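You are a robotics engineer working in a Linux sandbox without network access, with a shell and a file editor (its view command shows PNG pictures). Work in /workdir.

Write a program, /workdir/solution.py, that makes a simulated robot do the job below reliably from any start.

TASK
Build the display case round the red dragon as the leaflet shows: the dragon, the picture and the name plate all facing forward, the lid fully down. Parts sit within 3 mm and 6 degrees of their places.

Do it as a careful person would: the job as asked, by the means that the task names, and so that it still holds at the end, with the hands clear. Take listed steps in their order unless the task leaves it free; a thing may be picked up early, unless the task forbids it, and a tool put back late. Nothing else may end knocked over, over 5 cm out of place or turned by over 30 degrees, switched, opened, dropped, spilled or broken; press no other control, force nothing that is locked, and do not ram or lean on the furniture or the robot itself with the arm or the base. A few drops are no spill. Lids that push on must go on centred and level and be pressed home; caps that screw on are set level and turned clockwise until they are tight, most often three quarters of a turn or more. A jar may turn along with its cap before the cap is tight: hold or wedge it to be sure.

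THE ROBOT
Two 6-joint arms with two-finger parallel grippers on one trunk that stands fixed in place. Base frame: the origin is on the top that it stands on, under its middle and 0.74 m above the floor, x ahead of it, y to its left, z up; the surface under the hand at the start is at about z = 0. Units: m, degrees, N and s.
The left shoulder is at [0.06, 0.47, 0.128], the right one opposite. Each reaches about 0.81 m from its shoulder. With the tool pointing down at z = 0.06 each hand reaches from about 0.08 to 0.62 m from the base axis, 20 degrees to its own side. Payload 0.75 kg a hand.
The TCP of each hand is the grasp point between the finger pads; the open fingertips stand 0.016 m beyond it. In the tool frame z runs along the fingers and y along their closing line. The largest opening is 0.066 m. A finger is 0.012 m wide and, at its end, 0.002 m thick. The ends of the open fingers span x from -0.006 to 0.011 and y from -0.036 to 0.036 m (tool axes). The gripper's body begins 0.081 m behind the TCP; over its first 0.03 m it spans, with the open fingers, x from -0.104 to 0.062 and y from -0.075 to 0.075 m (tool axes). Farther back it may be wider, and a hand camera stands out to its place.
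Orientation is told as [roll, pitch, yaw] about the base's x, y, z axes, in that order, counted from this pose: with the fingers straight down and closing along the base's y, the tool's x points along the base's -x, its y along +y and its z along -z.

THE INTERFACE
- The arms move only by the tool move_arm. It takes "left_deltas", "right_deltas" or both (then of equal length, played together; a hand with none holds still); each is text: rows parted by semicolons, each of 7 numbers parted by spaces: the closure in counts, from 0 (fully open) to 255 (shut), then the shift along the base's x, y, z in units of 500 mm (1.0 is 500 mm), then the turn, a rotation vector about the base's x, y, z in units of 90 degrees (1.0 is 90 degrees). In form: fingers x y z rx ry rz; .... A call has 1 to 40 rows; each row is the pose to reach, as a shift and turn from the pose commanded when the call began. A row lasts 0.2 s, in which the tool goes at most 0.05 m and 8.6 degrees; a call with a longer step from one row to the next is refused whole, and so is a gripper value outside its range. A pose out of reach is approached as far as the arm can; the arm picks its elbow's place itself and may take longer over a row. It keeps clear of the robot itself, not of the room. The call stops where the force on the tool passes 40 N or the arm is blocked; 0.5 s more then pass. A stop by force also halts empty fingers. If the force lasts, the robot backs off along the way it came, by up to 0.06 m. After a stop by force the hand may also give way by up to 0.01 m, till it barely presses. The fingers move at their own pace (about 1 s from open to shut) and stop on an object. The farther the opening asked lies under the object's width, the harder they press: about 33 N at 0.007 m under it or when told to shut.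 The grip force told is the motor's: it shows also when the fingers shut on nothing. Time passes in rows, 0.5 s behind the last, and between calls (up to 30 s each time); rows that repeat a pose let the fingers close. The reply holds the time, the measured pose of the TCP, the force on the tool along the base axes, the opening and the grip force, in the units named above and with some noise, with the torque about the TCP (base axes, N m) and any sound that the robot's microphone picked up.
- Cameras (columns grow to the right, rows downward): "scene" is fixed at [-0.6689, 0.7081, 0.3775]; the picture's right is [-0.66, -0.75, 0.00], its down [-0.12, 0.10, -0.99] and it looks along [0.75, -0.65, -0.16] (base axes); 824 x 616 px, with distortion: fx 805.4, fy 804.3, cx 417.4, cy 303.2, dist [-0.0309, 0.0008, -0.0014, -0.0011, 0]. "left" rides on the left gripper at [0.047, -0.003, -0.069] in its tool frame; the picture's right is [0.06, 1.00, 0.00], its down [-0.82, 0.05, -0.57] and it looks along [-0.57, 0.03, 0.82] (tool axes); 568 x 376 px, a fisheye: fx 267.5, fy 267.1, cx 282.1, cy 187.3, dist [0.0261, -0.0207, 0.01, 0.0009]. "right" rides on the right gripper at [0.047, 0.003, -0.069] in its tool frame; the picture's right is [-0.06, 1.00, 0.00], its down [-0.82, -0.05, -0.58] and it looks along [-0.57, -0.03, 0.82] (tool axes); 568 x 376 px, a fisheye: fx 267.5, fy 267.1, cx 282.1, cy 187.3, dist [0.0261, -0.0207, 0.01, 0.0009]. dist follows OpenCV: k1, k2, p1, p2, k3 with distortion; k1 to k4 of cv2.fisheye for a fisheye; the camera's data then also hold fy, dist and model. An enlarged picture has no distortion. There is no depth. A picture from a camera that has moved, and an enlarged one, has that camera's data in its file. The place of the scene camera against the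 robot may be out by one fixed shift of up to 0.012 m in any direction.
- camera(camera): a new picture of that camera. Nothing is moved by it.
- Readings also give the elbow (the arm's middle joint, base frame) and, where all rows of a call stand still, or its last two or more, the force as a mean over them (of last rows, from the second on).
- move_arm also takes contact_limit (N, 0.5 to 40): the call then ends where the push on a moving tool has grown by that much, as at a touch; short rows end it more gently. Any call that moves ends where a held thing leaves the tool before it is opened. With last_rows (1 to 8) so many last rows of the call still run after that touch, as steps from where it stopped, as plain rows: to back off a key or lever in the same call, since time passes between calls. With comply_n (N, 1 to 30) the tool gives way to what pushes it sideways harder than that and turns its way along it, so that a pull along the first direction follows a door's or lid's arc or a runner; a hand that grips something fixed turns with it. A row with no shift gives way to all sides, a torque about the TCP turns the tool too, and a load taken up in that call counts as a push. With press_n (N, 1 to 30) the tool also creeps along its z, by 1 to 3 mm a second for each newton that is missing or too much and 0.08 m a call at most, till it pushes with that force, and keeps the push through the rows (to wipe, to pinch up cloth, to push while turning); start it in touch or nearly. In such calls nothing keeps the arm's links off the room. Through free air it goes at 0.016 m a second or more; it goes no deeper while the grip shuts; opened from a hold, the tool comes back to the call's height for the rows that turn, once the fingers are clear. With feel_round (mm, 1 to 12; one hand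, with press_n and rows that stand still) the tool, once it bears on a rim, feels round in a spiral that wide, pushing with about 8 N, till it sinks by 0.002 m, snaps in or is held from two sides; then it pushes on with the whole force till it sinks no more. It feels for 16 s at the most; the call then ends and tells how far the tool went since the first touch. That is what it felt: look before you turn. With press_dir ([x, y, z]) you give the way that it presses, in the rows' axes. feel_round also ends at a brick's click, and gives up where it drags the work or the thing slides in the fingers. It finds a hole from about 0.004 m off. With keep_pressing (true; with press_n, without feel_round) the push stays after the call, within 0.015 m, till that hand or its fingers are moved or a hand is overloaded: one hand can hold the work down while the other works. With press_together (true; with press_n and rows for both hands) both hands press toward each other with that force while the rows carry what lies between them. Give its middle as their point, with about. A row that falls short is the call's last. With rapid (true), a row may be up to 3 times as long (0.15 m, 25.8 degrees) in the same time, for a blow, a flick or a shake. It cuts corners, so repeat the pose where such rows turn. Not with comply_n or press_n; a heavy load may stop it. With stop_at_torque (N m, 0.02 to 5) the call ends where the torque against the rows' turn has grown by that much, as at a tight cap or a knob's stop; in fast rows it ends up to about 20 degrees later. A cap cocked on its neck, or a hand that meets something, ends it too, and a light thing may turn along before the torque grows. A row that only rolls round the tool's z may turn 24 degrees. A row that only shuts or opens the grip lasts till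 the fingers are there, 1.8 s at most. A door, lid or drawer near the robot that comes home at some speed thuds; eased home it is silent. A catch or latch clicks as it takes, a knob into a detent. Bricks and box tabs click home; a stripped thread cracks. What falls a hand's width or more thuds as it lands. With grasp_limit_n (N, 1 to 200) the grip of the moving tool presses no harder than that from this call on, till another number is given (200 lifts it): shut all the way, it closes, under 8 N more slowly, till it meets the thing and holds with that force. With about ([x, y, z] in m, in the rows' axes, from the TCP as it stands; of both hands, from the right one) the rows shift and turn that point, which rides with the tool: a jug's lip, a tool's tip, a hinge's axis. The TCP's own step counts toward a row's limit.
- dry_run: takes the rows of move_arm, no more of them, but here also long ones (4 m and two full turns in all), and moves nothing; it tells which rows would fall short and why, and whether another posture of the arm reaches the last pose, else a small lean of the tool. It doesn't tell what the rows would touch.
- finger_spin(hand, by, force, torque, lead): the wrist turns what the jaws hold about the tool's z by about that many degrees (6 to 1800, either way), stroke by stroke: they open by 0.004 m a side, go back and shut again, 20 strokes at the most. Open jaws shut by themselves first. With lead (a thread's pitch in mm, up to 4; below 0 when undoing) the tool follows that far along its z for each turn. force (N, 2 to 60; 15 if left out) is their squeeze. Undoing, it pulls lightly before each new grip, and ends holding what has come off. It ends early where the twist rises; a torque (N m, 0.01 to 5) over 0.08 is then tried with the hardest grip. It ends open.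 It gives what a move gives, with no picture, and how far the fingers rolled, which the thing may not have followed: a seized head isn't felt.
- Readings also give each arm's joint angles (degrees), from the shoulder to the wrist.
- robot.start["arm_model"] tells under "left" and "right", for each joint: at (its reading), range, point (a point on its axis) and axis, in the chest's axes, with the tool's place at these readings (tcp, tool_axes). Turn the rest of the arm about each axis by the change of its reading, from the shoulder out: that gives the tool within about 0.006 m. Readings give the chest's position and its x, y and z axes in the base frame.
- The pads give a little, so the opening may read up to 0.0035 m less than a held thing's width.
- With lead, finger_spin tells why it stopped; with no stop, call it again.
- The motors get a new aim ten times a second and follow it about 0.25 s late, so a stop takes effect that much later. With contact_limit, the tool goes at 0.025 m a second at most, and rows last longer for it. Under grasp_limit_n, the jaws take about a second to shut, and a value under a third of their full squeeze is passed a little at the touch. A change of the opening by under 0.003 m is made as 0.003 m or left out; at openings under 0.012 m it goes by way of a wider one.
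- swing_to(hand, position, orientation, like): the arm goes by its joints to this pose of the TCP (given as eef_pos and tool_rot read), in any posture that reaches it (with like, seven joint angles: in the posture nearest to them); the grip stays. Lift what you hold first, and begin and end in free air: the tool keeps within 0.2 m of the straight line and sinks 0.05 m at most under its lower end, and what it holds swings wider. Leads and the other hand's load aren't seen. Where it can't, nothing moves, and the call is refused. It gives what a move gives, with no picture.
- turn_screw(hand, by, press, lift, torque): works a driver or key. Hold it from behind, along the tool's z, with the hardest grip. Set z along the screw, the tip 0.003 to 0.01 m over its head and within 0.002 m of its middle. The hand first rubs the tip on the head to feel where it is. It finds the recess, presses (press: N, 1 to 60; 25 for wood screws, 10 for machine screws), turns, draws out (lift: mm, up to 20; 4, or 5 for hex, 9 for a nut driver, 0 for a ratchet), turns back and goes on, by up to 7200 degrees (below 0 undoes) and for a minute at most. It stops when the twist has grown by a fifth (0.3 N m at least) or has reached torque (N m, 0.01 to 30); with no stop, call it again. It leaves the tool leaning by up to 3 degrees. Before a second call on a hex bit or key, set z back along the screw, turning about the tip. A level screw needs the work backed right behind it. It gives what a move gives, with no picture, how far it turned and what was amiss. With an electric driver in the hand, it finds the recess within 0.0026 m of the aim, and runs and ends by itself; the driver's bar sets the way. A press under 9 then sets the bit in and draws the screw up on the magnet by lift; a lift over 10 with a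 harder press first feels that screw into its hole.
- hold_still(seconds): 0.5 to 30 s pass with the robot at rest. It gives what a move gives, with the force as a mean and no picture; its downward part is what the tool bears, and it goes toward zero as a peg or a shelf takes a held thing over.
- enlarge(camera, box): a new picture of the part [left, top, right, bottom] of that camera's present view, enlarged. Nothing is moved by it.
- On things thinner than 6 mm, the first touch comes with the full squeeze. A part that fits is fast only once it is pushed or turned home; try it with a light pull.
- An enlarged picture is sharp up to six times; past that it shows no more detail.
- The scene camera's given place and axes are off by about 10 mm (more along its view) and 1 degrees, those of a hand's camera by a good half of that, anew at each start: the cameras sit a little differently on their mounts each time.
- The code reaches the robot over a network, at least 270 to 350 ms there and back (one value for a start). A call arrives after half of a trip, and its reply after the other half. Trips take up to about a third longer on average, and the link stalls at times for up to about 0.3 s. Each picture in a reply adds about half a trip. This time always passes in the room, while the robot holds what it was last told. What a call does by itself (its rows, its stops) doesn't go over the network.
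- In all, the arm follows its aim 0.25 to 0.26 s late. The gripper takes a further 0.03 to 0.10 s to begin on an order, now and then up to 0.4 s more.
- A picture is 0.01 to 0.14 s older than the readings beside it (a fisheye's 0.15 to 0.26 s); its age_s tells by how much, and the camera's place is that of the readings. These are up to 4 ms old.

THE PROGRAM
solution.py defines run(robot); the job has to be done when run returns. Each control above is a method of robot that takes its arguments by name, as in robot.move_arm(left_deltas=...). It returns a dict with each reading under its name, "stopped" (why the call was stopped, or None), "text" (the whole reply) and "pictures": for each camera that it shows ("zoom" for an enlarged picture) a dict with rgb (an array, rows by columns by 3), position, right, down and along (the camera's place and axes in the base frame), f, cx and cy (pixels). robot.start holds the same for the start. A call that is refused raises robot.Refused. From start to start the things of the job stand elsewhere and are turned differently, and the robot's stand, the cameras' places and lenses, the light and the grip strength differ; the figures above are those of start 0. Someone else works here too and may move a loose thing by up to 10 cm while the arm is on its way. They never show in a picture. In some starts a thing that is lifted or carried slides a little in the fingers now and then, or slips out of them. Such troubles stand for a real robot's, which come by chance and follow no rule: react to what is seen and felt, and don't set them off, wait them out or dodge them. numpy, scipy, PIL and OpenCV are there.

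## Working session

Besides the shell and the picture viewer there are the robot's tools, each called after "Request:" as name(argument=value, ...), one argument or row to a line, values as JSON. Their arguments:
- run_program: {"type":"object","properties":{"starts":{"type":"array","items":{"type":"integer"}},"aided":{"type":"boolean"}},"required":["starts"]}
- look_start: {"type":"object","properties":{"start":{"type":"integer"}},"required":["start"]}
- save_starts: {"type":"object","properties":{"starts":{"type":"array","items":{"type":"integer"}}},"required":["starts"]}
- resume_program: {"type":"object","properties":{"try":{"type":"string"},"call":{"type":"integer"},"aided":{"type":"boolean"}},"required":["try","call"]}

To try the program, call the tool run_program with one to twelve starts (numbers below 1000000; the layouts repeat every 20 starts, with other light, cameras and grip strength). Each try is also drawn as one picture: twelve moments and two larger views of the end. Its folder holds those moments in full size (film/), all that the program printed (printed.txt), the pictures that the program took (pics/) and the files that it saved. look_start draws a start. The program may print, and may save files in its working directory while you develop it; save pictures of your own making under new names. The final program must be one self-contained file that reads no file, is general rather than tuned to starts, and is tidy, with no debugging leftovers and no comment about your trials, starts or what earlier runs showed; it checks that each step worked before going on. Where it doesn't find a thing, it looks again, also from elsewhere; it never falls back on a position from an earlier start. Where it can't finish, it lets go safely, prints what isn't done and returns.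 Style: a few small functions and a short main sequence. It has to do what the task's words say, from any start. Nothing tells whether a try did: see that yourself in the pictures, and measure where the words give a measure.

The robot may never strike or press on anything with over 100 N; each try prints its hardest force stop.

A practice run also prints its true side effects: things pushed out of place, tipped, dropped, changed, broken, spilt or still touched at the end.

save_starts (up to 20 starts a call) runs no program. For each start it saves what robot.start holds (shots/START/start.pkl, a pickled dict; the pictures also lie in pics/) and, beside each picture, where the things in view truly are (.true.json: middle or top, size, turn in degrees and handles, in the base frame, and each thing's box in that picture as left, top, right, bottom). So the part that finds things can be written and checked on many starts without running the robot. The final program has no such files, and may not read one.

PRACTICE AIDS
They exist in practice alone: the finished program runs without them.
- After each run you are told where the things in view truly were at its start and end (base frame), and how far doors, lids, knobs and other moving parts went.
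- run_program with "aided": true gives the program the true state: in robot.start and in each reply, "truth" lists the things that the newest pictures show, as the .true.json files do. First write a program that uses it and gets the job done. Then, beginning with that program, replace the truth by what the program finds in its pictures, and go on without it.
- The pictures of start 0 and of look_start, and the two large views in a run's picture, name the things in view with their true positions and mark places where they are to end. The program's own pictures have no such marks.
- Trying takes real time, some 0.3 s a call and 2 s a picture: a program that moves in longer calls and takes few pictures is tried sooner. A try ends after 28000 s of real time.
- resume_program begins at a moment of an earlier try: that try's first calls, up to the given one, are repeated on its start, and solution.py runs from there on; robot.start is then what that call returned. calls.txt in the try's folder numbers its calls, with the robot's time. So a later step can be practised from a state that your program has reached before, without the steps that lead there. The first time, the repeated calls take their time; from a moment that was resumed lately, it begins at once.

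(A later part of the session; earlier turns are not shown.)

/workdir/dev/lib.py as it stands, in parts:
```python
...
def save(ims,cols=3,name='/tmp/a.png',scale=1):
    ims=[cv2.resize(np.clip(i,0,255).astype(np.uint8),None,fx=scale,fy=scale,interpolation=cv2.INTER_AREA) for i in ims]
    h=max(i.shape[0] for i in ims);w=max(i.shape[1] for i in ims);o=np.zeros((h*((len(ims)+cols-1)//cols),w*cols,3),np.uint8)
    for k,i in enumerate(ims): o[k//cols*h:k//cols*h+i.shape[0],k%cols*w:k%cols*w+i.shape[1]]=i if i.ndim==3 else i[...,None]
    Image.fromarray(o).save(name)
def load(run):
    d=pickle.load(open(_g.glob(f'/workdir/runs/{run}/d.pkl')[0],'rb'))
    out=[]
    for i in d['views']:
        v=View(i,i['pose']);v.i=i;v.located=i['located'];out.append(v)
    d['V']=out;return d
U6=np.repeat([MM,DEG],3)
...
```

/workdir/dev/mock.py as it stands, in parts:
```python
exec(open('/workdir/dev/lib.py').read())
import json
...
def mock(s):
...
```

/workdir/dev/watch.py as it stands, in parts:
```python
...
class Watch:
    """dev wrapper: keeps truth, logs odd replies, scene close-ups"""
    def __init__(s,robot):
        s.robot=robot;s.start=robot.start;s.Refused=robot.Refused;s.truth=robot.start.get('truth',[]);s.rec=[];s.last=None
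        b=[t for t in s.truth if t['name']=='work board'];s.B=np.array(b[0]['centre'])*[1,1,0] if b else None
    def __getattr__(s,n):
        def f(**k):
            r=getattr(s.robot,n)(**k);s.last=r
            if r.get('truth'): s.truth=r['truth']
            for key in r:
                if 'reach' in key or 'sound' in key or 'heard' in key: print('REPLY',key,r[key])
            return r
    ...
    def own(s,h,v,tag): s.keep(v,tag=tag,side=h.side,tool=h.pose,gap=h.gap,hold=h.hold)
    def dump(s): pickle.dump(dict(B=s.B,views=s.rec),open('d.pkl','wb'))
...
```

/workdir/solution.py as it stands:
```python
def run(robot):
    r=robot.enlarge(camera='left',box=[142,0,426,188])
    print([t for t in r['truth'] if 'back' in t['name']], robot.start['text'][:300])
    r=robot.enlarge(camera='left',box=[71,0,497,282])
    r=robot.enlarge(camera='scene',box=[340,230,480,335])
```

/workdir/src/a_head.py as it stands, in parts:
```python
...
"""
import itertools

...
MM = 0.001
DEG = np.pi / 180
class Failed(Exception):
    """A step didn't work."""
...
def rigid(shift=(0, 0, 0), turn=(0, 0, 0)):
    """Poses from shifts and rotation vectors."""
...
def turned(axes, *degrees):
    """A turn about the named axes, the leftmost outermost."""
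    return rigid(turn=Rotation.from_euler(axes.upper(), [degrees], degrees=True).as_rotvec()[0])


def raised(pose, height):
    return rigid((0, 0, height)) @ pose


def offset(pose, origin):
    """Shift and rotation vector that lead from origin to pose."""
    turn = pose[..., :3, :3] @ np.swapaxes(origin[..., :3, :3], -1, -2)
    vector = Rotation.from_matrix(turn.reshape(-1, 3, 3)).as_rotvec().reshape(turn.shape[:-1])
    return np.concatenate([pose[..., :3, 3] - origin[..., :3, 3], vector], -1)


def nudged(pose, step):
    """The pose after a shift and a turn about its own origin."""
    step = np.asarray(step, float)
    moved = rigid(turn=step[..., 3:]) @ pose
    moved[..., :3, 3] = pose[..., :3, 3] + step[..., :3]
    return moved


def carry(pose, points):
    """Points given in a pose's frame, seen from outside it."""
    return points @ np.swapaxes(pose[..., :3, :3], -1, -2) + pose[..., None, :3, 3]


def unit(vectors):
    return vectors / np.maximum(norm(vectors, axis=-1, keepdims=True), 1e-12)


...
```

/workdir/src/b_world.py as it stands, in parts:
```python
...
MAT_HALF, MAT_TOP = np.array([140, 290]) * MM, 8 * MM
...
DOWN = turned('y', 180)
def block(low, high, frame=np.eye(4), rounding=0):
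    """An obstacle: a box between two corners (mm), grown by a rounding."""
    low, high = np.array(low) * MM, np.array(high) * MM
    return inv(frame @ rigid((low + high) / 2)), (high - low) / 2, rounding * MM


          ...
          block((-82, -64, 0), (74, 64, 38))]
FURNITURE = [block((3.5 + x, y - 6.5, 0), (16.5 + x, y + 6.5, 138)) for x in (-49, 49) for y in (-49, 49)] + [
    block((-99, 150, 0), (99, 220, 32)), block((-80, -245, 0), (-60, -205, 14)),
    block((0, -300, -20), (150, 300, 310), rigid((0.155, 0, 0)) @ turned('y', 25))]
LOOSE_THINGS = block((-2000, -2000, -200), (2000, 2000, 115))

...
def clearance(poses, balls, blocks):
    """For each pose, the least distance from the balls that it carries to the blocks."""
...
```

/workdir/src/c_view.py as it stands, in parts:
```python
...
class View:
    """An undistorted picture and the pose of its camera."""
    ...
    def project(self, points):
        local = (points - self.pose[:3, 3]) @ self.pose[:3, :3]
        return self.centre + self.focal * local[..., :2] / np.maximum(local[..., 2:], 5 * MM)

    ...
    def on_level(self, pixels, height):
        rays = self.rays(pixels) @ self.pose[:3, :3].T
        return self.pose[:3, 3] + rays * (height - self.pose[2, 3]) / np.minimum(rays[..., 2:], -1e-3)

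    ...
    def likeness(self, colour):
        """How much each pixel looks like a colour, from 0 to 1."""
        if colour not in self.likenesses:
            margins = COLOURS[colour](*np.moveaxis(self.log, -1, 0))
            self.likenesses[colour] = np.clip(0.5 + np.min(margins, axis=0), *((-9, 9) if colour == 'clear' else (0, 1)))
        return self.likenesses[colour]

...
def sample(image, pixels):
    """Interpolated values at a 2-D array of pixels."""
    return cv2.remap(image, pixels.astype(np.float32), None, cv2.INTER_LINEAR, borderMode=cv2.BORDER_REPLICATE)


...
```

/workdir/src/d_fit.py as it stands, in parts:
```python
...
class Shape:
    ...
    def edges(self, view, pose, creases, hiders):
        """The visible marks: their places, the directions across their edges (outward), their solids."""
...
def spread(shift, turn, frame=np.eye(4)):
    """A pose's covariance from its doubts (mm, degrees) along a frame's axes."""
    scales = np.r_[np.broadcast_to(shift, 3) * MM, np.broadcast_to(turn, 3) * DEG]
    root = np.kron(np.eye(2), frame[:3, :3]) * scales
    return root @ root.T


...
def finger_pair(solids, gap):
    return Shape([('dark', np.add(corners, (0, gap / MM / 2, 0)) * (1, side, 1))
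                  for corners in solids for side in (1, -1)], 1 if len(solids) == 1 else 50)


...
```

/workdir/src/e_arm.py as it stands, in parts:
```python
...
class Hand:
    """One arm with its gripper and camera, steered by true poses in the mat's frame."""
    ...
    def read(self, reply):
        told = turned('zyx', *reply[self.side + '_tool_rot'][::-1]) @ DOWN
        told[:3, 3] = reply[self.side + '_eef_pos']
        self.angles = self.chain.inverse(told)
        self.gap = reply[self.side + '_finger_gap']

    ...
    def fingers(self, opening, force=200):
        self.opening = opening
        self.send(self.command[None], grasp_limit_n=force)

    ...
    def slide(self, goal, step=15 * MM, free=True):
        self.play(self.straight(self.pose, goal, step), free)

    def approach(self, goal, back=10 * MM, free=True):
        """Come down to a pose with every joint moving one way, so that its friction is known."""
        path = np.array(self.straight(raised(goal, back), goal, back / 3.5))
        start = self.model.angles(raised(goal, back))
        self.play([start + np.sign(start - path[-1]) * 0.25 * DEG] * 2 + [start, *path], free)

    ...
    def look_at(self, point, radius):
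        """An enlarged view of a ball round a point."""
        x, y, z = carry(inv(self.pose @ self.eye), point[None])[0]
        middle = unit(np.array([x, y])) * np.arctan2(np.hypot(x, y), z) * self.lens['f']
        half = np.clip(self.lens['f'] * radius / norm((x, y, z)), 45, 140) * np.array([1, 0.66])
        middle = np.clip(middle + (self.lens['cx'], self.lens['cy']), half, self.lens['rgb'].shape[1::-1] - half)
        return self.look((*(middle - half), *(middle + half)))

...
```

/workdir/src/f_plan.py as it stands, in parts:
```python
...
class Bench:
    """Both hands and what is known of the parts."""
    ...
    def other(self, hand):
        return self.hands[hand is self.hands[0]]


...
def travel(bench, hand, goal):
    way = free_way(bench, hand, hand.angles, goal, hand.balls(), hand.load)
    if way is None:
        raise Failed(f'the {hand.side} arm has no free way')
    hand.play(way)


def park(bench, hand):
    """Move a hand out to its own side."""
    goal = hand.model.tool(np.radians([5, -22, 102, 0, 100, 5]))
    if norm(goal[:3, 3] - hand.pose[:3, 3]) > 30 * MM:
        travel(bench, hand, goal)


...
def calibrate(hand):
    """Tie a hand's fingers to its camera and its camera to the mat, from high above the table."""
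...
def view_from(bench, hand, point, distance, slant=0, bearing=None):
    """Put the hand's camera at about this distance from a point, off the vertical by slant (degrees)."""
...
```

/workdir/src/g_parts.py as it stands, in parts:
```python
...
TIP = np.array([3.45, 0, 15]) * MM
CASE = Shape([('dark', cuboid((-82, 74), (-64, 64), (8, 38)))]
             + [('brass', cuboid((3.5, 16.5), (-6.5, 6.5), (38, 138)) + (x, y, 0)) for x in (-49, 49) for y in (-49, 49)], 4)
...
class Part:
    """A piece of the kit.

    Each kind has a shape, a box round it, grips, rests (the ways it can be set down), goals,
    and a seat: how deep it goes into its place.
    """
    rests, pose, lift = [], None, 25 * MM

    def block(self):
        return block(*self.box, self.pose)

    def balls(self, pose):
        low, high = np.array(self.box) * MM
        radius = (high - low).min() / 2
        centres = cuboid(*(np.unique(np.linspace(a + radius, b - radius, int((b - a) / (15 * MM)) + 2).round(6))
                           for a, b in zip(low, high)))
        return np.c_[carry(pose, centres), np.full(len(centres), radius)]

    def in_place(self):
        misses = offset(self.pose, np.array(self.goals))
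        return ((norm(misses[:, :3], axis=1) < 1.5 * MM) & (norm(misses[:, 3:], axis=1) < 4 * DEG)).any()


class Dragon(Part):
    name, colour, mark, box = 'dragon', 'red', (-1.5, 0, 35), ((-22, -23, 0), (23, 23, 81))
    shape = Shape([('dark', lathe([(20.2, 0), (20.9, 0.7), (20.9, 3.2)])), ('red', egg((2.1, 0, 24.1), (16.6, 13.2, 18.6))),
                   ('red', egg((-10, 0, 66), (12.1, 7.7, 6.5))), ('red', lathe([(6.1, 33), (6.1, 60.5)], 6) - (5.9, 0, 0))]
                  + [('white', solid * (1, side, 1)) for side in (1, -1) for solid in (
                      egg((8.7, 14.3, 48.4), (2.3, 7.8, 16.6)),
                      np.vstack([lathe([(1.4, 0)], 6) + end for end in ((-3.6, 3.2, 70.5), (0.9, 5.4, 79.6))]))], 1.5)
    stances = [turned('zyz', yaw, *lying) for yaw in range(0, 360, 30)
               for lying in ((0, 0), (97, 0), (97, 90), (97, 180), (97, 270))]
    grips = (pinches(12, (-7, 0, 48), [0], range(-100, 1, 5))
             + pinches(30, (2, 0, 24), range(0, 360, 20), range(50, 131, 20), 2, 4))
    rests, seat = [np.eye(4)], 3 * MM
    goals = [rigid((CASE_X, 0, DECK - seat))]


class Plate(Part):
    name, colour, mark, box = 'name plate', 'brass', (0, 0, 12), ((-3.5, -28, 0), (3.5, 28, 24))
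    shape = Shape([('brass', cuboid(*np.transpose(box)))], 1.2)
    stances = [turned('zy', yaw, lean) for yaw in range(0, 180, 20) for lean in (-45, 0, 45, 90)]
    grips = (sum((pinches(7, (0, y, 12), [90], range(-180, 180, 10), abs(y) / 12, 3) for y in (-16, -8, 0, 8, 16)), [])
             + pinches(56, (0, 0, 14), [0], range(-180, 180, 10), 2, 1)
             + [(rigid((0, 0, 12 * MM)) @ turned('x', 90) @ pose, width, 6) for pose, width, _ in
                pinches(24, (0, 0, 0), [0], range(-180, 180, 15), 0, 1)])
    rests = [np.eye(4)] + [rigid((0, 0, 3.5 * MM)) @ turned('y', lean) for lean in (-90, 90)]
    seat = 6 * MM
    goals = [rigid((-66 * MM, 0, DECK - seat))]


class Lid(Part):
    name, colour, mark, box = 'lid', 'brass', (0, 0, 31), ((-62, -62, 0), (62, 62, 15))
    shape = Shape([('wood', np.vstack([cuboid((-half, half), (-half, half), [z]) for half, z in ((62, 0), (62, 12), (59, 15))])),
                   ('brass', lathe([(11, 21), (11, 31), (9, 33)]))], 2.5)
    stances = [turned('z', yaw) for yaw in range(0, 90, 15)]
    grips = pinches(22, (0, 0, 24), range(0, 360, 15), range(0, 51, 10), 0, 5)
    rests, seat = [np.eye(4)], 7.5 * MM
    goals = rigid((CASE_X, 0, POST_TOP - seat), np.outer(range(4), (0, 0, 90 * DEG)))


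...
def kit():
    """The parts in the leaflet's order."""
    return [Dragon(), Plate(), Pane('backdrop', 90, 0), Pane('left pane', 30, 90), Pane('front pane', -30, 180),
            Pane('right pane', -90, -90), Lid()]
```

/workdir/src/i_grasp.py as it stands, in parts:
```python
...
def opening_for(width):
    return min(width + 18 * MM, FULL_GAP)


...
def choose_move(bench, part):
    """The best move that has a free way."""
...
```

```bash
cd /workdir && cat > src/h_find.py <<'E'
# ---------------------------------------------------------------- finding the parts

LOOKOUTS = np.array([(-70, -200), (-130, 0), (20, -330), (-180, -300), (-140, 170), (20, 0), (20, 300)]) * MM
FINE, GOOD_MATCH = (3, 2, 1.2, 0.7, 0.5, 0.4), 0.45
BEHIND_CASE = [(CASE, np.eye(4))]


def bearing(vector):
    return np.arctan2(vector[1], vector[0]) / DEG


def hand_near(bench, spot):
    """The hand on a spot's side, with the other one out of its way."""
    hand = min(bench.hands, key=lambda hand: norm(hand.shoulder - spot) + 0.2 * norm(hand.pose[:3, 3] - spot))
    park(bench, bench.other(hand))
    return hand


def patches(bench, part, view, near):
    """Spots, level with a point and the nearest first, that show the part's colour and no known thing."""
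    mask = cv2.morphologyEx((view.likeness(part.colour) > 0.5).astype(np.uint8), cv2.MORPH_OPEN, np.ones((3, 3)))
    _, _, stats, middles = cv2.connectedComponentsWithStats(mask)
    spots, eye = view.on_level(middles[1:], near[2]), view.pose[:3, 3]
    sizes = np.sqrt(stats[1:, cv2.CC_STAT_AREA]) * ((spots - eye) @ view.pose[:3, 2]) / view.focal
    spots = spots[(sizes > 9 * MM) & (sizes < 70 * MM) & (unit(eye - spots)[:, 2] > 0.6)]
    known = POSTS + [LEAFLET] + [other.block() for other in bench.parts
                                 if other is not part and other.pose is not None and other.colour]
    spots = [spot for spot in spots if clearance(np.eye(4), np.linspace((*spot, 0), (*eye, 0), 60), known) > 2 * MM]
    return sorted(spots, key=lambda spot: norm(spot - near))


def recognise(part, views, spots):
    """The pose and match of a part whose colour shows at these spots in two views."""
    if part.pose is not None:
        pose, match = fit(part.shape, part.pose, views, FINE, spread(4, 6), BEHIND_CASE)
        if match > GOOD_MATCH + 0.1:
            return pose, match
    sights = [unit(spot - view.pose[:3, 3]) for view, spot in zip(views, spots)]
    across = [1.002 * np.eye(3) - np.outer(sight, sight) for sight in sights]
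    mark = np.linalg.solve(sum(across), sum(matrix @ spot for matrix, spot in zip(across, spots)))
    guesses = rigid(mark) @ part.stances @ rigid(np.multiply(part.mark, -MM))
    rough = sorted((fit(part.shape, guess, views, (10, 5), spread(10, 15), BEHIND_CASE) for guess in guesses),
                   key=lambda found: -found[1])
    return best_fit(part.shape, [pose for pose, _ in rough[:6]], views, (5, *FINE), spread(10, 15), BEHIND_CASE)


def shows_lettering(view, pose):
    """Whether the plate's front bears strokes in its upper half and none in its lower."""
    strokes = []
    for height in (15.7, 8.3):
        z, y = np.mgrid[height - 2:height + 2:0.2, -23:23:0.2] * MM
        band = sample(view.rgb, view.project(carry(pose, np.stack([np.full_like(y, -3.5 * MM), y, z], -1))))
        ripple = ndimage.gaussian_filter1d(np.sqrt(band.mean(0)), 3, 0, 2, mode='nearest', truncate=6)
        strokes.append(np.percentile(norm(ripple, axis=1), 65))
    return unit(pose[:3, 3] - view.pose[:3, 3]) @ pose[:3, 0] > 0.15 and strokes[0] > 2.5 * strokes[1]


def read_plate(bench, hand, plate, views):
    """Look at the plate's faces, and turn its pose so that the lettering is upright and in front."""
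    middle = rigid((0, 0, 12 * MM))
    flips = [middle @ turned('zx', yaw, roll) @ inv(middle) for yaw in (0, 180) for roll in (0, 180)]
    spot, front = (plate.pose @ middle)[:3, 3], -plate.pose[:3, 0]
    lying = abs(front[2]) > 0.7
    for slant, face in [(0, front)] if lying else itertools.product((30, 42), (front, -front)):
        view_from(bench, hand, spot, 0.2, slant, bearing(face))
        views.append(hand.look_at(spot, 55 * MM))
        plate.pose = fit(plate.shape, plate.pose, views, (5, *FINE), spread(5, 8), BEHIND_CASE)[0]
        for pose in plate.pose @ flips:
            if shows_lettering(views[-1], pose):
                plate.pose = pose
                return
    if not lying:
        raise Failed('the name plate shows no lettering')
    # Face down, it can be read only once it is stood up; a toppled plate's foot tends to be its higher edge.
    plate.pose = max(plate.pose @ flips, key=lambda pose: pose[2, 0] - pose[2, 2])


def inspect(bench, part, spot):
    """Look at a spot from two sides; if the part is there, note its pose."""
    hand, views, spots = hand_near(bench, spot), [], [spot]
    for side in (-60, 60):
        views.append(view_from(bench, hand, spots[-1], 0.2, 22, bearing(hand.shoulder - spot) + side))
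        spots.append((patches(bench, part, views[-1], spots[-1]) + spots[-1:])[0])
    pose, match = recognise(part, views, spots[1:])
    if match < GOOD_MATCH:
        return False
    part.pose, part.views = pose, views
    if isinstance(part, Plate):
        read_plate(bench, hand, part, views)
    return True


def likely_spots(bench, part):
    """Where the part was last, then wherever its colour shows from one lookout after another."""
    height = MAT_TOP + part.mark[2] * MM
    lookouts = list(LOOKOUTS)
    if part.pose is not None:
        yield carry(part.pose, np.multiply([part.mark], MM))[0]
        lookouts.insert(0, part.pose[:2, 3])
        part.pose = None
    for lookout in lookouts:
        spot = np.array([*lookout, height])
        with contextlib.suppress(Failed):
            hand = hand_near(bench, spot)
            view_from(bench, hand, spot, 0.28)
            yield from patches(bench, part, hand.look(WIDE_VIEW), spot)[:3]


def locate(bench, part):
    for spot in likely_spots(bench, part):
        with contextlib.suppress(Failed):
            if inspect(bench, part, spot):
                return
    raise Failed(f'the {part.name} was not found')


E
cat > src/j_handle.py <<'E'
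# ---------------------------------------------------------------- picking and placing

def look_again(hand, part):
    """Calibrate where the hand stands, and make sure that the part is still where it was."""
    view = hand.fix(part.view)
    if part.colour:
        if fit(part.shape, part.pose, [view], FINE, spread(1.5, 2), BEHIND_CASE)[1] < 0.7 * GOOD_MATCH:
            raise Failed(f'the {part.name} is no longer where it was')
        part.pose = fit(part.shape, part.pose, [*part.views, view], FINE, spread(1.5, 2), BEHIND_CASE)[0]


def check_hold(hand):
    """Calibrate where the hand stands, and see how its load now sits in the fingers."""
    part = hand.load
    if hand.gap < 0.8 * MM:
        hand.load = None
        raise Failed(f'the {part.name} is not in the fingers')
    view = hand.fix(part.view)
    if part.colour:
        guesses = [raised(hand.pose @ hand.hold, -slip * MM) for slip in (0, 4, 8)]
        pose, match = best_fit(part.shape, guesses, [view], FINE, spread(2, 3), BEHIND_CASE)
        if match > 0.7 * GOOD_MATCH:
            hand.hold = inv(hand.pose) @ pose


def pick(bench, hand, part, grip, width):
    park(bench, bench.other(hand))
    hand.opening = opening_for(width)
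    travel(bench, hand, part.pose @ grip @ BACK_OFF)
    look_again(hand, part)
    hand.approach(part.pose @ grip @ BACK_OFF)
    look_again(hand, part)
    hand.slide(part.pose @ grip, 8 * MM, free=False)
    look_again(hand, part)
    hand.fingers(0)
    # The fingers centre the part and square it to themselves; the rest of the miss stays.
    tips = rigid(TIP)
    miss = offset(inv(hand.pose) @ part.pose @ grip @ tips, tips) * (1, 0, 1, 0, 1, 0)
    hand.load, hand.hold = part, nudged(tips, miss) @ inv(grip @ tips)
    hand.slide(raised(hand.pose, part.lift), 8 * MM)
    check_hold(hand)


def enter(hand, goal, seat):
    """Feel for the mouth of a seat; gives the goal shifted to where the load went in."""
    for shift in [(0, 0)] * 2 + [(0.6, 0), (-0.6, 0), (0, 0.6), (0, -0.6), (0, 0), (1.2, 0), (-1.2, 0), (0, 1.2), (0, -1.2)]:
        aim = goal @ rigid(np.array([*shift, 0]) * MM)
        hand.approach(raised(aim, seat + 10 * MM) @ inv(hand.hold), 8 * MM)
        check_hold(hand)
        hand.approach(raised(aim, seat - 7 * MM) @ inv(hand.hold), 14 * MM, free=False)
        check_hold(hand)
        if offset(hand.pose @ hand.hold, goal)[2] < max(seat - 4 * MM, 0.8 * MM):
            return aim
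    raise Failed(f'the {hand.load.name} does not go in')


def put(bench, hand, goal, seat):
    part = hand.load
    travel(bench, hand, raised(goal, seat + HOVER) @ inv(hand.hold))
    check_hold(hand)
    if seat:
        goal = enter(hand, goal, seat)
    else:
        hand.approach(raised(goal, 8 * MM) @ inv(hand.hold))
        check_hold(hand)
    hand.slide(raised(goal, -2 * MM) @ inv(hand.hold), 6 * MM, free=False)
    part.pose = goal
    release(hand)


def release(hand):
    hand.fingers(min(hand.gap + 12 * MM, FULL_GAP))
    hand.load = None
    hand.slide(hand.pose @ BACK_OFF, 10 * MM)


E
python3 - <<'E'
s=open('src/a_head.py').read().replace('import itertools','import contextlib\nimport itertools');open('src/a_head.py','w').write(s)
s=open('src/b_world.py').read()
a=s.index('FURNITURE =');b=s.index('LOOSE_THINGS')
s=s[:a]+'''POSTS = [block((3.5 + x, y - 6.5, 0), (16.5 + x, y + 6.5, 138)) for x in (-49, 49) for y in (-49, 49)]
LEAFLET = block((0, -300, -20), (150, 300, 310), rigid((0.155, 0, 0)) @ turned('y', 25))
FURNITURE = POSTS + [LEAFLET, block((-99, 150, 0), (99, 220, 32)), block((-80, -245, 0), (-60, -205, 14))]
'''+s[b:]
open('src/b_world.py','w').write(s)
s=open('src/g_parts.py').read()
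s=s.replace("rests, pose, lift = [], None, 25 * MM","rests, pose, views, view, lift = [], None, [], NEAR_VIEW, 25 * MM").replace("rests, seat = [np.eye(4)], 7.5 * MM","rests, seat, view = [np.eye(4)], 7.5 * MM, WIDE_VIEW")
open('src/g_parts.py','w').write(s)
E
cat > dev/hooks.py <<'E'
import time,traceback
LOG=open('log.txt','w')
def log(*a): print(*a,file=LOG,flush=True)
WW=[None];LASTFIT=[None]
_fit,_best=fit,best_fit
def fit(shape,*a):
    r=_fit(shape,*a);LASTFIT[0]=(shape,*r);return r
def best_fit(shape,*a):
    r=_best(shape,*a);LASTFIT[0]=(shape,*r);return r
_look=Hand.look
LOOKS=[]
def look(h,box=NEAR_VIEW):
    v=_look(h,box);WW[0].own(h,v,TAG[-1]);WW[0].rec[-1]['rgb']=cv2.imencode('.jpg',WW[0].rec[-1]['rgb'],[1,97])[1];LOOKS[:]=[v];return v
Hand.look=look
_fix=Hand.fix
def fix(h,*a):
    p=h.pose;v=_fix(h,*a);WW[0].rec[-1].update(pose=v.pose,located=v.located,tool=h.pose);v.jump=offset(h.pose,p)/U6;LOOKS[:]=[v];return v
Hand.fix=fix
TAG=['']
def P6(p): return np.r_[p[:3,3]/MM,Rotation.from_matrix(p[:3,:3]).as_euler('xyz',degrees=True)].round(1)
def hook(name,after=None):
    f=globals()[name]
    def g(*a,**k):
        TAG.append(name)
        try: r=f(*a,**k)
        except Exception as e: log(' '*len(TAG),name,'RAISED',repr(e)[:200],'call',WW[0].n,'v',len(WW[0].rec)-1);raise
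        finally: TAG.pop()
        log(' '*len(TAG),name,f'c{WW[0].n} v{len(WW[0].rec)-1}',*(after(r,*a) if after else ()));return r
    globals()[name]=g
def note(part,pose): WW[0].rec[-1].update(part=part.name,ppose=pose)
def m(): return f'm{LASTFIT[0][2]:.2f}' if LASTFIT[0] else ''
def lv(): return f"loc{int(LOOKS[0].located)} j{norm(LOOKS[0].jump[:3]):.1f}" if hasattr(LOOKS[0],'jump') else ''
hook('inspect',lambda r,b,p,s:(p.name,r,(s/MM).round(),m(),P6(LASTFIT[0][1]),note(p,LASTFIT[0][1]) or ''))
hook('locate',lambda r,b,p:(p.name,P6(p.pose)))
hook('look_again',lambda r,h,p:(lv(),m(),P6(p.pose),note(p,p.pose) or ''))
hook('check_hold',lambda r,h:(lv(),m(),'at',P6(h.pose@h.hold),'tip',(carry(inv(h.hold),TIP[None])[0]/MM).round(1),'gap',round(h.gap/MM,1),note(h.load,h.pose@h.hold) or ''))
hook('choose_move',lambda r,b,p:(p.name,r[0].side,P6(r[1]@rigid(TIP)@DOWN),r[2],P6(r[3]),r[4]))
for _n in ('pick','put','enter','calibrate'): hook(_n)
E
python3 - <<'E'
s=open('/workdir/dev/watch.py').read()
s=s.replace("s.rec=[];s.last=None","s.rec=[];s.last=None;s.n=0").replace("s.last=r\n","s.last=r;s.n+=1\n").replace("print('REPLY',key,r[key])","log('REPLY',s.n,key,r[key])")
open('/workdir/dev/watch.py','w').write(s)
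s=open('/workdir/dev/lib.py').read()
a=s.index('def load');b=s.index('U6=')
s=s[:a]+'''class Lazy:
    def __init__(s,l): s.l=l
    def __len__(s): return len(s.l)
    def __getitem__(s,k):
        i=dict(s.l[k])
        if i['rgb'].ndim<3: i['rgb']=cv2.imdecode(i['rgb'],1)
        v=View(i,i['pose'],[(finger_pair(FINGER_BULK,i['gap']),i['tool'])] if 'tool' in i else []);v.i=i;v.located=i['located'];return v
def load(run):
    d=pickle.load(open(_g.glob(f'/workdir/runs/{run}/d.pkl')[0],'rb'));d['V']=Lazy(d['views']);return d
'''+s[b:]
open('/workdir/dev/lib.py','w').write(s)
E
cat > dev/show.py <<'E'
exec(open('/workdir/dev/lib.py').read())
# show.py run cols scale idx...
V=load(sys.argv[1])['V'];ims=[];K={p.name:p for p in kit()}
for k in sys.argv[4:]:
    if 'start' in k: V=load(k)['V'];continue
    v=V[int(k)];im=(255*(v.rgb/255.)**.75).astype(np.uint8)
    if 'ppose' in v.i:
        for x,y in v.project(K[v.i['part']].shape.edges(v,v.i['ppose'],True,v.hiders+BEHIND_CASE)[0]).round().astype(int): im[y:y+2,x:x+2]=(0,255,0)
    if v.i['side']=='scene': im=np.ascontiguousarray(im[24:592,128:696])
    cv2.putText(im,f"{k} {v.i.get('tag')}",(5,20),0,.7,(255,0,255),2);ims.append(im)
save(ims,int(sys.argv[2]),scale=float(sys.argv[3]))
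E
cat > dev/exp3.py <<'E'
def run(robot):
    W=WW[0]=Watch(robot);bench=Bench(W,kit())
    try:
        for h in bench.hands: calibrate(h)
        for p in bench.parts:
            if p.colour: locate(bench,p)
        for p in bench.parts:
            for k in range(4):
                hand,grip,width,goal,seat=choose_move(bench,p)
                try: pick(bench,hand,p,grip,width)
                except Failed as e:
                    print(e);hand.load=None;locate(bench,p);continue
                try: put(bench,hand,goal,seat)
                except Failed as e:
                    print(e);p.pose=goal;release(hand)
                if p.colour: locate(bench,p)
                if seat: break
            print(p.name,P6(p.pose))
        for h in bench.hands: park(bench,h)
    except Exception as e: print(traceback.format_exc()[-700:])
    finally: W.dump()
E
cat src/*.py dev/watch.py dev/hooks.py dev/exp3.py > solution.py
```

```text
(no output)
```

Request:
run_program(
  starts=[13],
  aided=true,
)

```text
start 13: the program ran to its end; ended at 345 s after 193 calls; force stops 0; side effects: none; picture: runs/016_start13/film.png
truly, at the start (base frame, m): dragon figurine middle [0.119, -0.12, 0.049], turned 177.0 degrees; name plate middle [0.319, -0.27, 0.02], turned -156.0 degrees; backdrop panel middle [0.329, 0.18, 0.058], turned -90.0 degrees; acrylic pane middle [0.269, 0.18, 0.058], turned -90.0 degrees; acrylic pane middle [0.209, 0.18, 0.058], turned -90.0 degrees; acrylic pane middle [0.149, 0.18, 0.058], turned -90.0 degrees; case lid middle [0.311, -0.155, 0.025], turned -179.0 degrees; case plinth middle [0.236, -0.005, 0.073], turned -90.0 degrees; display case leaflet middle [0.501, 0.038, 0.133], turned -91.0 degrees; work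 board middle [0.24, -0.005, 0.016], turned -90.0 degrees
truly, at the end (base frame, m): dragon figurine middle [0.252, -0.005, 0.075], turned -90.0 degrees; name plate middle [0.174, -0.005, 0.043], turned -90.0 degrees; backdrop panel middle [0.3, -0.005, 0.088], turned -90.0 degrees; acrylic pane middle [0.25, 0.045, 0.088], turned -180.0 degrees; acrylic pane middle [0.2, -0.005, 0.088], turned 90.0 degrees; acrylic pane middle [0.25, -0.055, 0.088], turned -180.0 degrees; case lid middle [0.25, -0.005, 0.147], turned -180.0 degrees
dragon [10.8  0.6 33.8  0.1  0.   0.2]
name plate [-65.7   0.4  30.6   0.2  -0.3  -0.3]
backdrop [59.5  0.  38.   0.   0.   0. ]
left pane [ 10.   49.5  38.    0.    0.  -90. ]
front pane [-39.5   0.   38.    0.    0.  180. ]
right pane [ 10.  -49.5  38.    0.    0.  -90. ]
lid [  9.5  -0.6 130.1   0.    0.    0.1]
```

```bash
cd /workdir && cat runs/016_start13/log.txt | sed 's/  */ /g' | grep -v '^ *$' | awk 'NR<=42 || /lid/ {print; if (/choose_move.*lid/) f=1; next} f'; head -5 runs/016_start13/calls.txt | cut -c1-150; wc -l runs/016_start13/calls.txt
```

```text
 calibrate c6 v4
 calibrate c12 v9
 inspect c20 v13 dragon True [-122. -112. 43.] m0.58 [-120. -114. 7.9 -0. 0.1 -93.4] 
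 locate c20 v13 dragon [-120. -114. 7.9 -0. 0.1 -93.4]
 inspect c27 v17 name plate False [ 71. -149. 20.] m0.10 [ 55.1 -136.8 18.6 -16. -54. 94.5] 
 inspect c37 v23 name plate True [ 79. -267. 20.] m0.64 [ 79.2 -265.1 8.2 -0.1 0.5 114.4] 
 locate c37 v23 name plate [ 79.2 -265.1 8.2 0.1 -0.5 -65.6]
 inspect c44 v27 lid True [ 61. -152. 39.] m0.81 [ 71.1 -150. 8.1 -0. -0.1 0.8] 
 locate c44 v27 lid [ 71.1 -150. 8.1 -0. -0.1 0.8]
 choose_move c44 v27 dragon right [ -7. 0. 48. 0. -0. 180.] 0.012 [10. 0. 35. 0. 0. 0.] 0.003
 look_again c46 v28 loc1 j1.2 m0.62 [-120. -114. 8. 0. 0.1 -93.4] 
 look_again c48 v29 loc1 j1.1 m0.62 [-119.9 -114. 8. 0. 0.1 -93.4] 
 look_again c50 v30 loc1 j0.9 m0.61 [-120. -113.9 8. 0. 0.2 -93.3] 
 check_hold c53 v31 loc1 j0.2 m0.67 at [-119.5 -114.3 32.9 -0.8 0.1 -93.5] tip [-5.1 0.1 45.7] gap 11.1 
 pick c53 v31
 check_hold c55 v32 loc1 j0.6 m0.65 at [ 9.6 0.8 57.9 0.7 -0.7 0. ] tip [-5. 0.1 46. ] gap 11.1 
 check_hold c57 v33 loc1 j0.4 m0.65 at [10.2 -0.7 48.5 -0.1 -0. -0.2] tip [-5. 0.1 46.1] gap 11.1 
 check_hold c59 v34 loc1 j0.5 m0.68 at [10.5 0.6 33.9 0.1 0.4 0.1] tip [-5. 0.1 45.9] gap 11.1 
 enter c59 v34
 put c62 v34
 inspect c66 v36 dragon True [ 8. 0. 70.] m0.52 [10.8 0.6 33.8 0.1 0. 0.2] 
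 locate c66 v36 dragon [10.8 0.6 33.8 0.1 0. 0.2]
 choose_move c66 v36 name plate right [ 0.3 0. 13.1 0. -20. 0. ] 0.056 [-66. 0. 32. 0. 0. 0.] 0.006
 look_again c68 v37 loc1 j0.9 m0.63 [ 79.2 -265.1 8.1 0.1 -0.7 -65.6] 
 look_again c70 v38 loc1 j0.5 m0.65 [ 79.2 -265.1 8.3 0. -0.6 -65.6] 
 look_again c72 v39 loc1 j0.6 m0.66 [ 79.1 -265.1 8.1 0. -0.5 -65.6] 
 check_hold c75 v40 loc1 j0.4 m0.86 at [ 79.2 -268. 31.6 -0.4 -1.7 -66.2] tip [-1.3 0.7 14.2] gap 55.1 
 pick c75 v40
 check_hold c77 v41 loc1 j0.7 m0.87 at [-66.6 1.7 57. 0.7 -1.2 0.2] tip [-0.9 0.6 15.6] gap 55.1 
 check_hold c79 v42 loc1 j0.2 m0.93 at [-66.7 0.6 48.2 -0.2 0.3 -0.1] tip [ 0.5 -0.1 14.4] gap 55.1 
 check_hold c81 v43 loc1 j0.5 m0.92 at [-66.2 0.1 31.5 0.6 0.8 0.9] tip [ 0.6 0. 14.4] gap 55.1 
 enter c81 v43
 put c84 v43
 inspect c91 v47 name plate True [-66. 0. 44.] m0.63 [-65.7 0.4 30.6 0.2 -0.3 -0.3] 
 locate c91 v47 name plate [-65.7 0.4 30.6 0.2 -0.3 -0.3]
 choose_move c91 v47 backdrop left [ 0. 0. 77. 0. -15. -90.] 0.003 [59.5 0. 38. 0. 0. 0. ] 0.1
 look_again c94 v48 loc1 j0.6 m0.63 [ 90. 185. 8. 0. -1. 0.] 
 look_again c96 v49 loc1 j0.5 m0.63 [ 90. 185. 8. 0. -1. 0.] 
 look_again c98 v50 loc1 j0.4 m0.63 [ 90. 185. 8. 0. -1. 0.] 
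 check_hold c101 v51 loc1 j0.4 m0.63 at [ 89.5 184. 47.3 0. -0.8 -0.3] tip [-0. -0.3 76.2] gap 1.9 
 pick c101 v51
 check_hold c103 v52 loc1 j2.9 m0.63 at [ 61.8 3. 162.8 0. -0.3 -0.2] tip [-0. -0.3 76.2] gap 1.9 
 choose_move c170 v77 lid right [ -0. 0. 19. 0. 0. 165.] 0.022 [ 10. 0. 130.5 0. 0. 0. ] 0.0075
 look_again c172 v78 loc1 j1.0 m0.72 [ 71.1 -150. 8.1 0. 0. 0.8] 
 look_again c174 v79 loc1 j0.6 m0.76 [ 71.1 -150. 8.1 0. -0.1 0.8] 
 look_again c176 v80 loc1 j0.6 m0.79 [ 71.1 -150. 8.1 -0. -0. 0.8] 
 check_hold c179 v81 loc1 j0.5 m0.71 at [ 69.2 -151.9 30. -0.1 0.1 0.7] tip [-0.3 0. 18.5] gap 20.4 
 pick c179 v81
 check_hold c181 v82 loc1 j1.0 m0.73 at [ 8.1 -1.8 153.9 -0.4 0.1 0.2] tip [-0.3 0.1 18.5] gap 20.4 
 check_hold c183 v83 loc1 j0.4 m0.72 at [ 12.2 2.4 147.4 0.1 0. -0.4] tip [-0.3 0. 18.5] gap 20.4 
 check_hold c185 v84 loc1 j0.2 m0.70 at [ 9.7 -0.2 133.9 0.1 -1.1 0.1] tip [-0.4 0. 18.5] gap 20.4 
 enter c185 v84
 put c188 v84
 inspect c192 v86 lid True [ 10. 0. 162.] m0.71 [ 9.5 -0.6 130.1 0. 0. 0.1] 
 locate c192 v86 lid [ 9.5 -0.6 130.1 0. 0. 0.1]
1 0.2 s enlarge
2 0.7 s enlarge
3 2.1 s move_arm
4 2.4 s enlarge
5 2.8 s enlarge
193 runs/016_start13/calls.txt
```

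View /workdir/runs/016_start13/film.png

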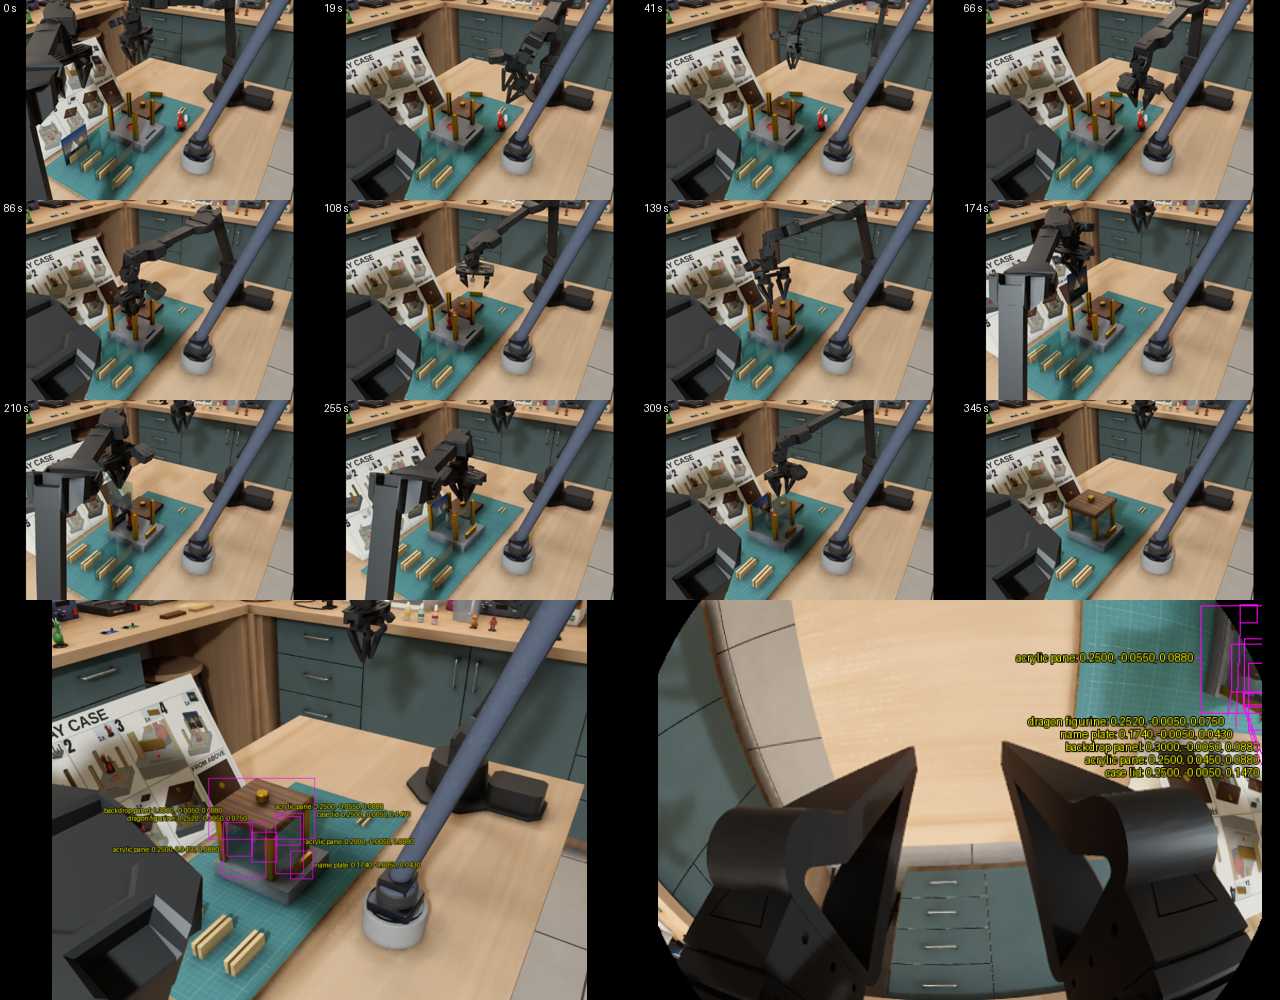

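```bash
cd /workdir && sed -i 's/rests, seat = \[np.eye(4)\], 3 \* MM/rests, seat = [np.eye(4)], 4 * MM/; s/    seat = 6 \* MM/    seat = 7 * MM/; s/7.5 \* MM, WIDE_VIEW/8 * MM, WIDE_VIEW/' src/g_parts.py && cat > src/k_main.py <<'E'
# ---------------------------------------------------------------- the job

def let_go(bench):
    """Empty the hands: a held part goes back to where it was taken from."""
    for hand in bench.hands:
        if hand.load is not None:
            with contextlib.suppress(Failed):
                check_hold(hand)
                put(bench, hand, hand.load.pose, 0)
        if hand.opening == 0:
            with contextlib.suppress(Failed):
                release(hand)


def install(bench, part):
    """Move a part, by way of stopovers if need be, until it is found to be in its place."""
    for _ in range(8):
        hand, grip, width, goal, seat = choose_move(bench, part)
        try:
            pick(bench, hand, part, grip, width)
            put(bench, hand, goal, seat)
        except Failed as trouble:
            print(f'Trying again: {trouble}.')
            let_go(bench)
        if part.colour:
            locate(bench, part)
        if part.in_place():
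            return
    raise Failed(f'the {part.name} would not go into its place')


def run(robot):
    bench = Bench(robot, kit())
    left = list(bench.parts)
    try:
        for hand in bench.hands:
            calibrate(hand)
        for part in bench.parts:
            if part.colour:
                locate(bench, part)
        for part in bench.parts:
            install(bench, part)
            left.remove(part)
        print('The display case is built.')
    except Failed as trouble:
        print(f'Stopped: {trouble}. Not in place: {", ".join(part.name for part in left)}.')
    for hand in bench.hands:
        with contextlib.suppress(Failed):
            park(bench, hand)
E
cat > dev/wrap.py <<'E'
_run=run
def run(robot):
    W=WW[0]=Watch(robot)
    try: _run(W)
    except Exception as e: print(traceback.format_exc()[-700:])
    finally: W.dump()
E
cat > dev/build.sh <<'E'
cd /workdir; cat src/*.py dev/watch.py dev/hooks.py dev/wrap.py > solution.py
E
sh dev/build.sh
```

```text
(no output)
```

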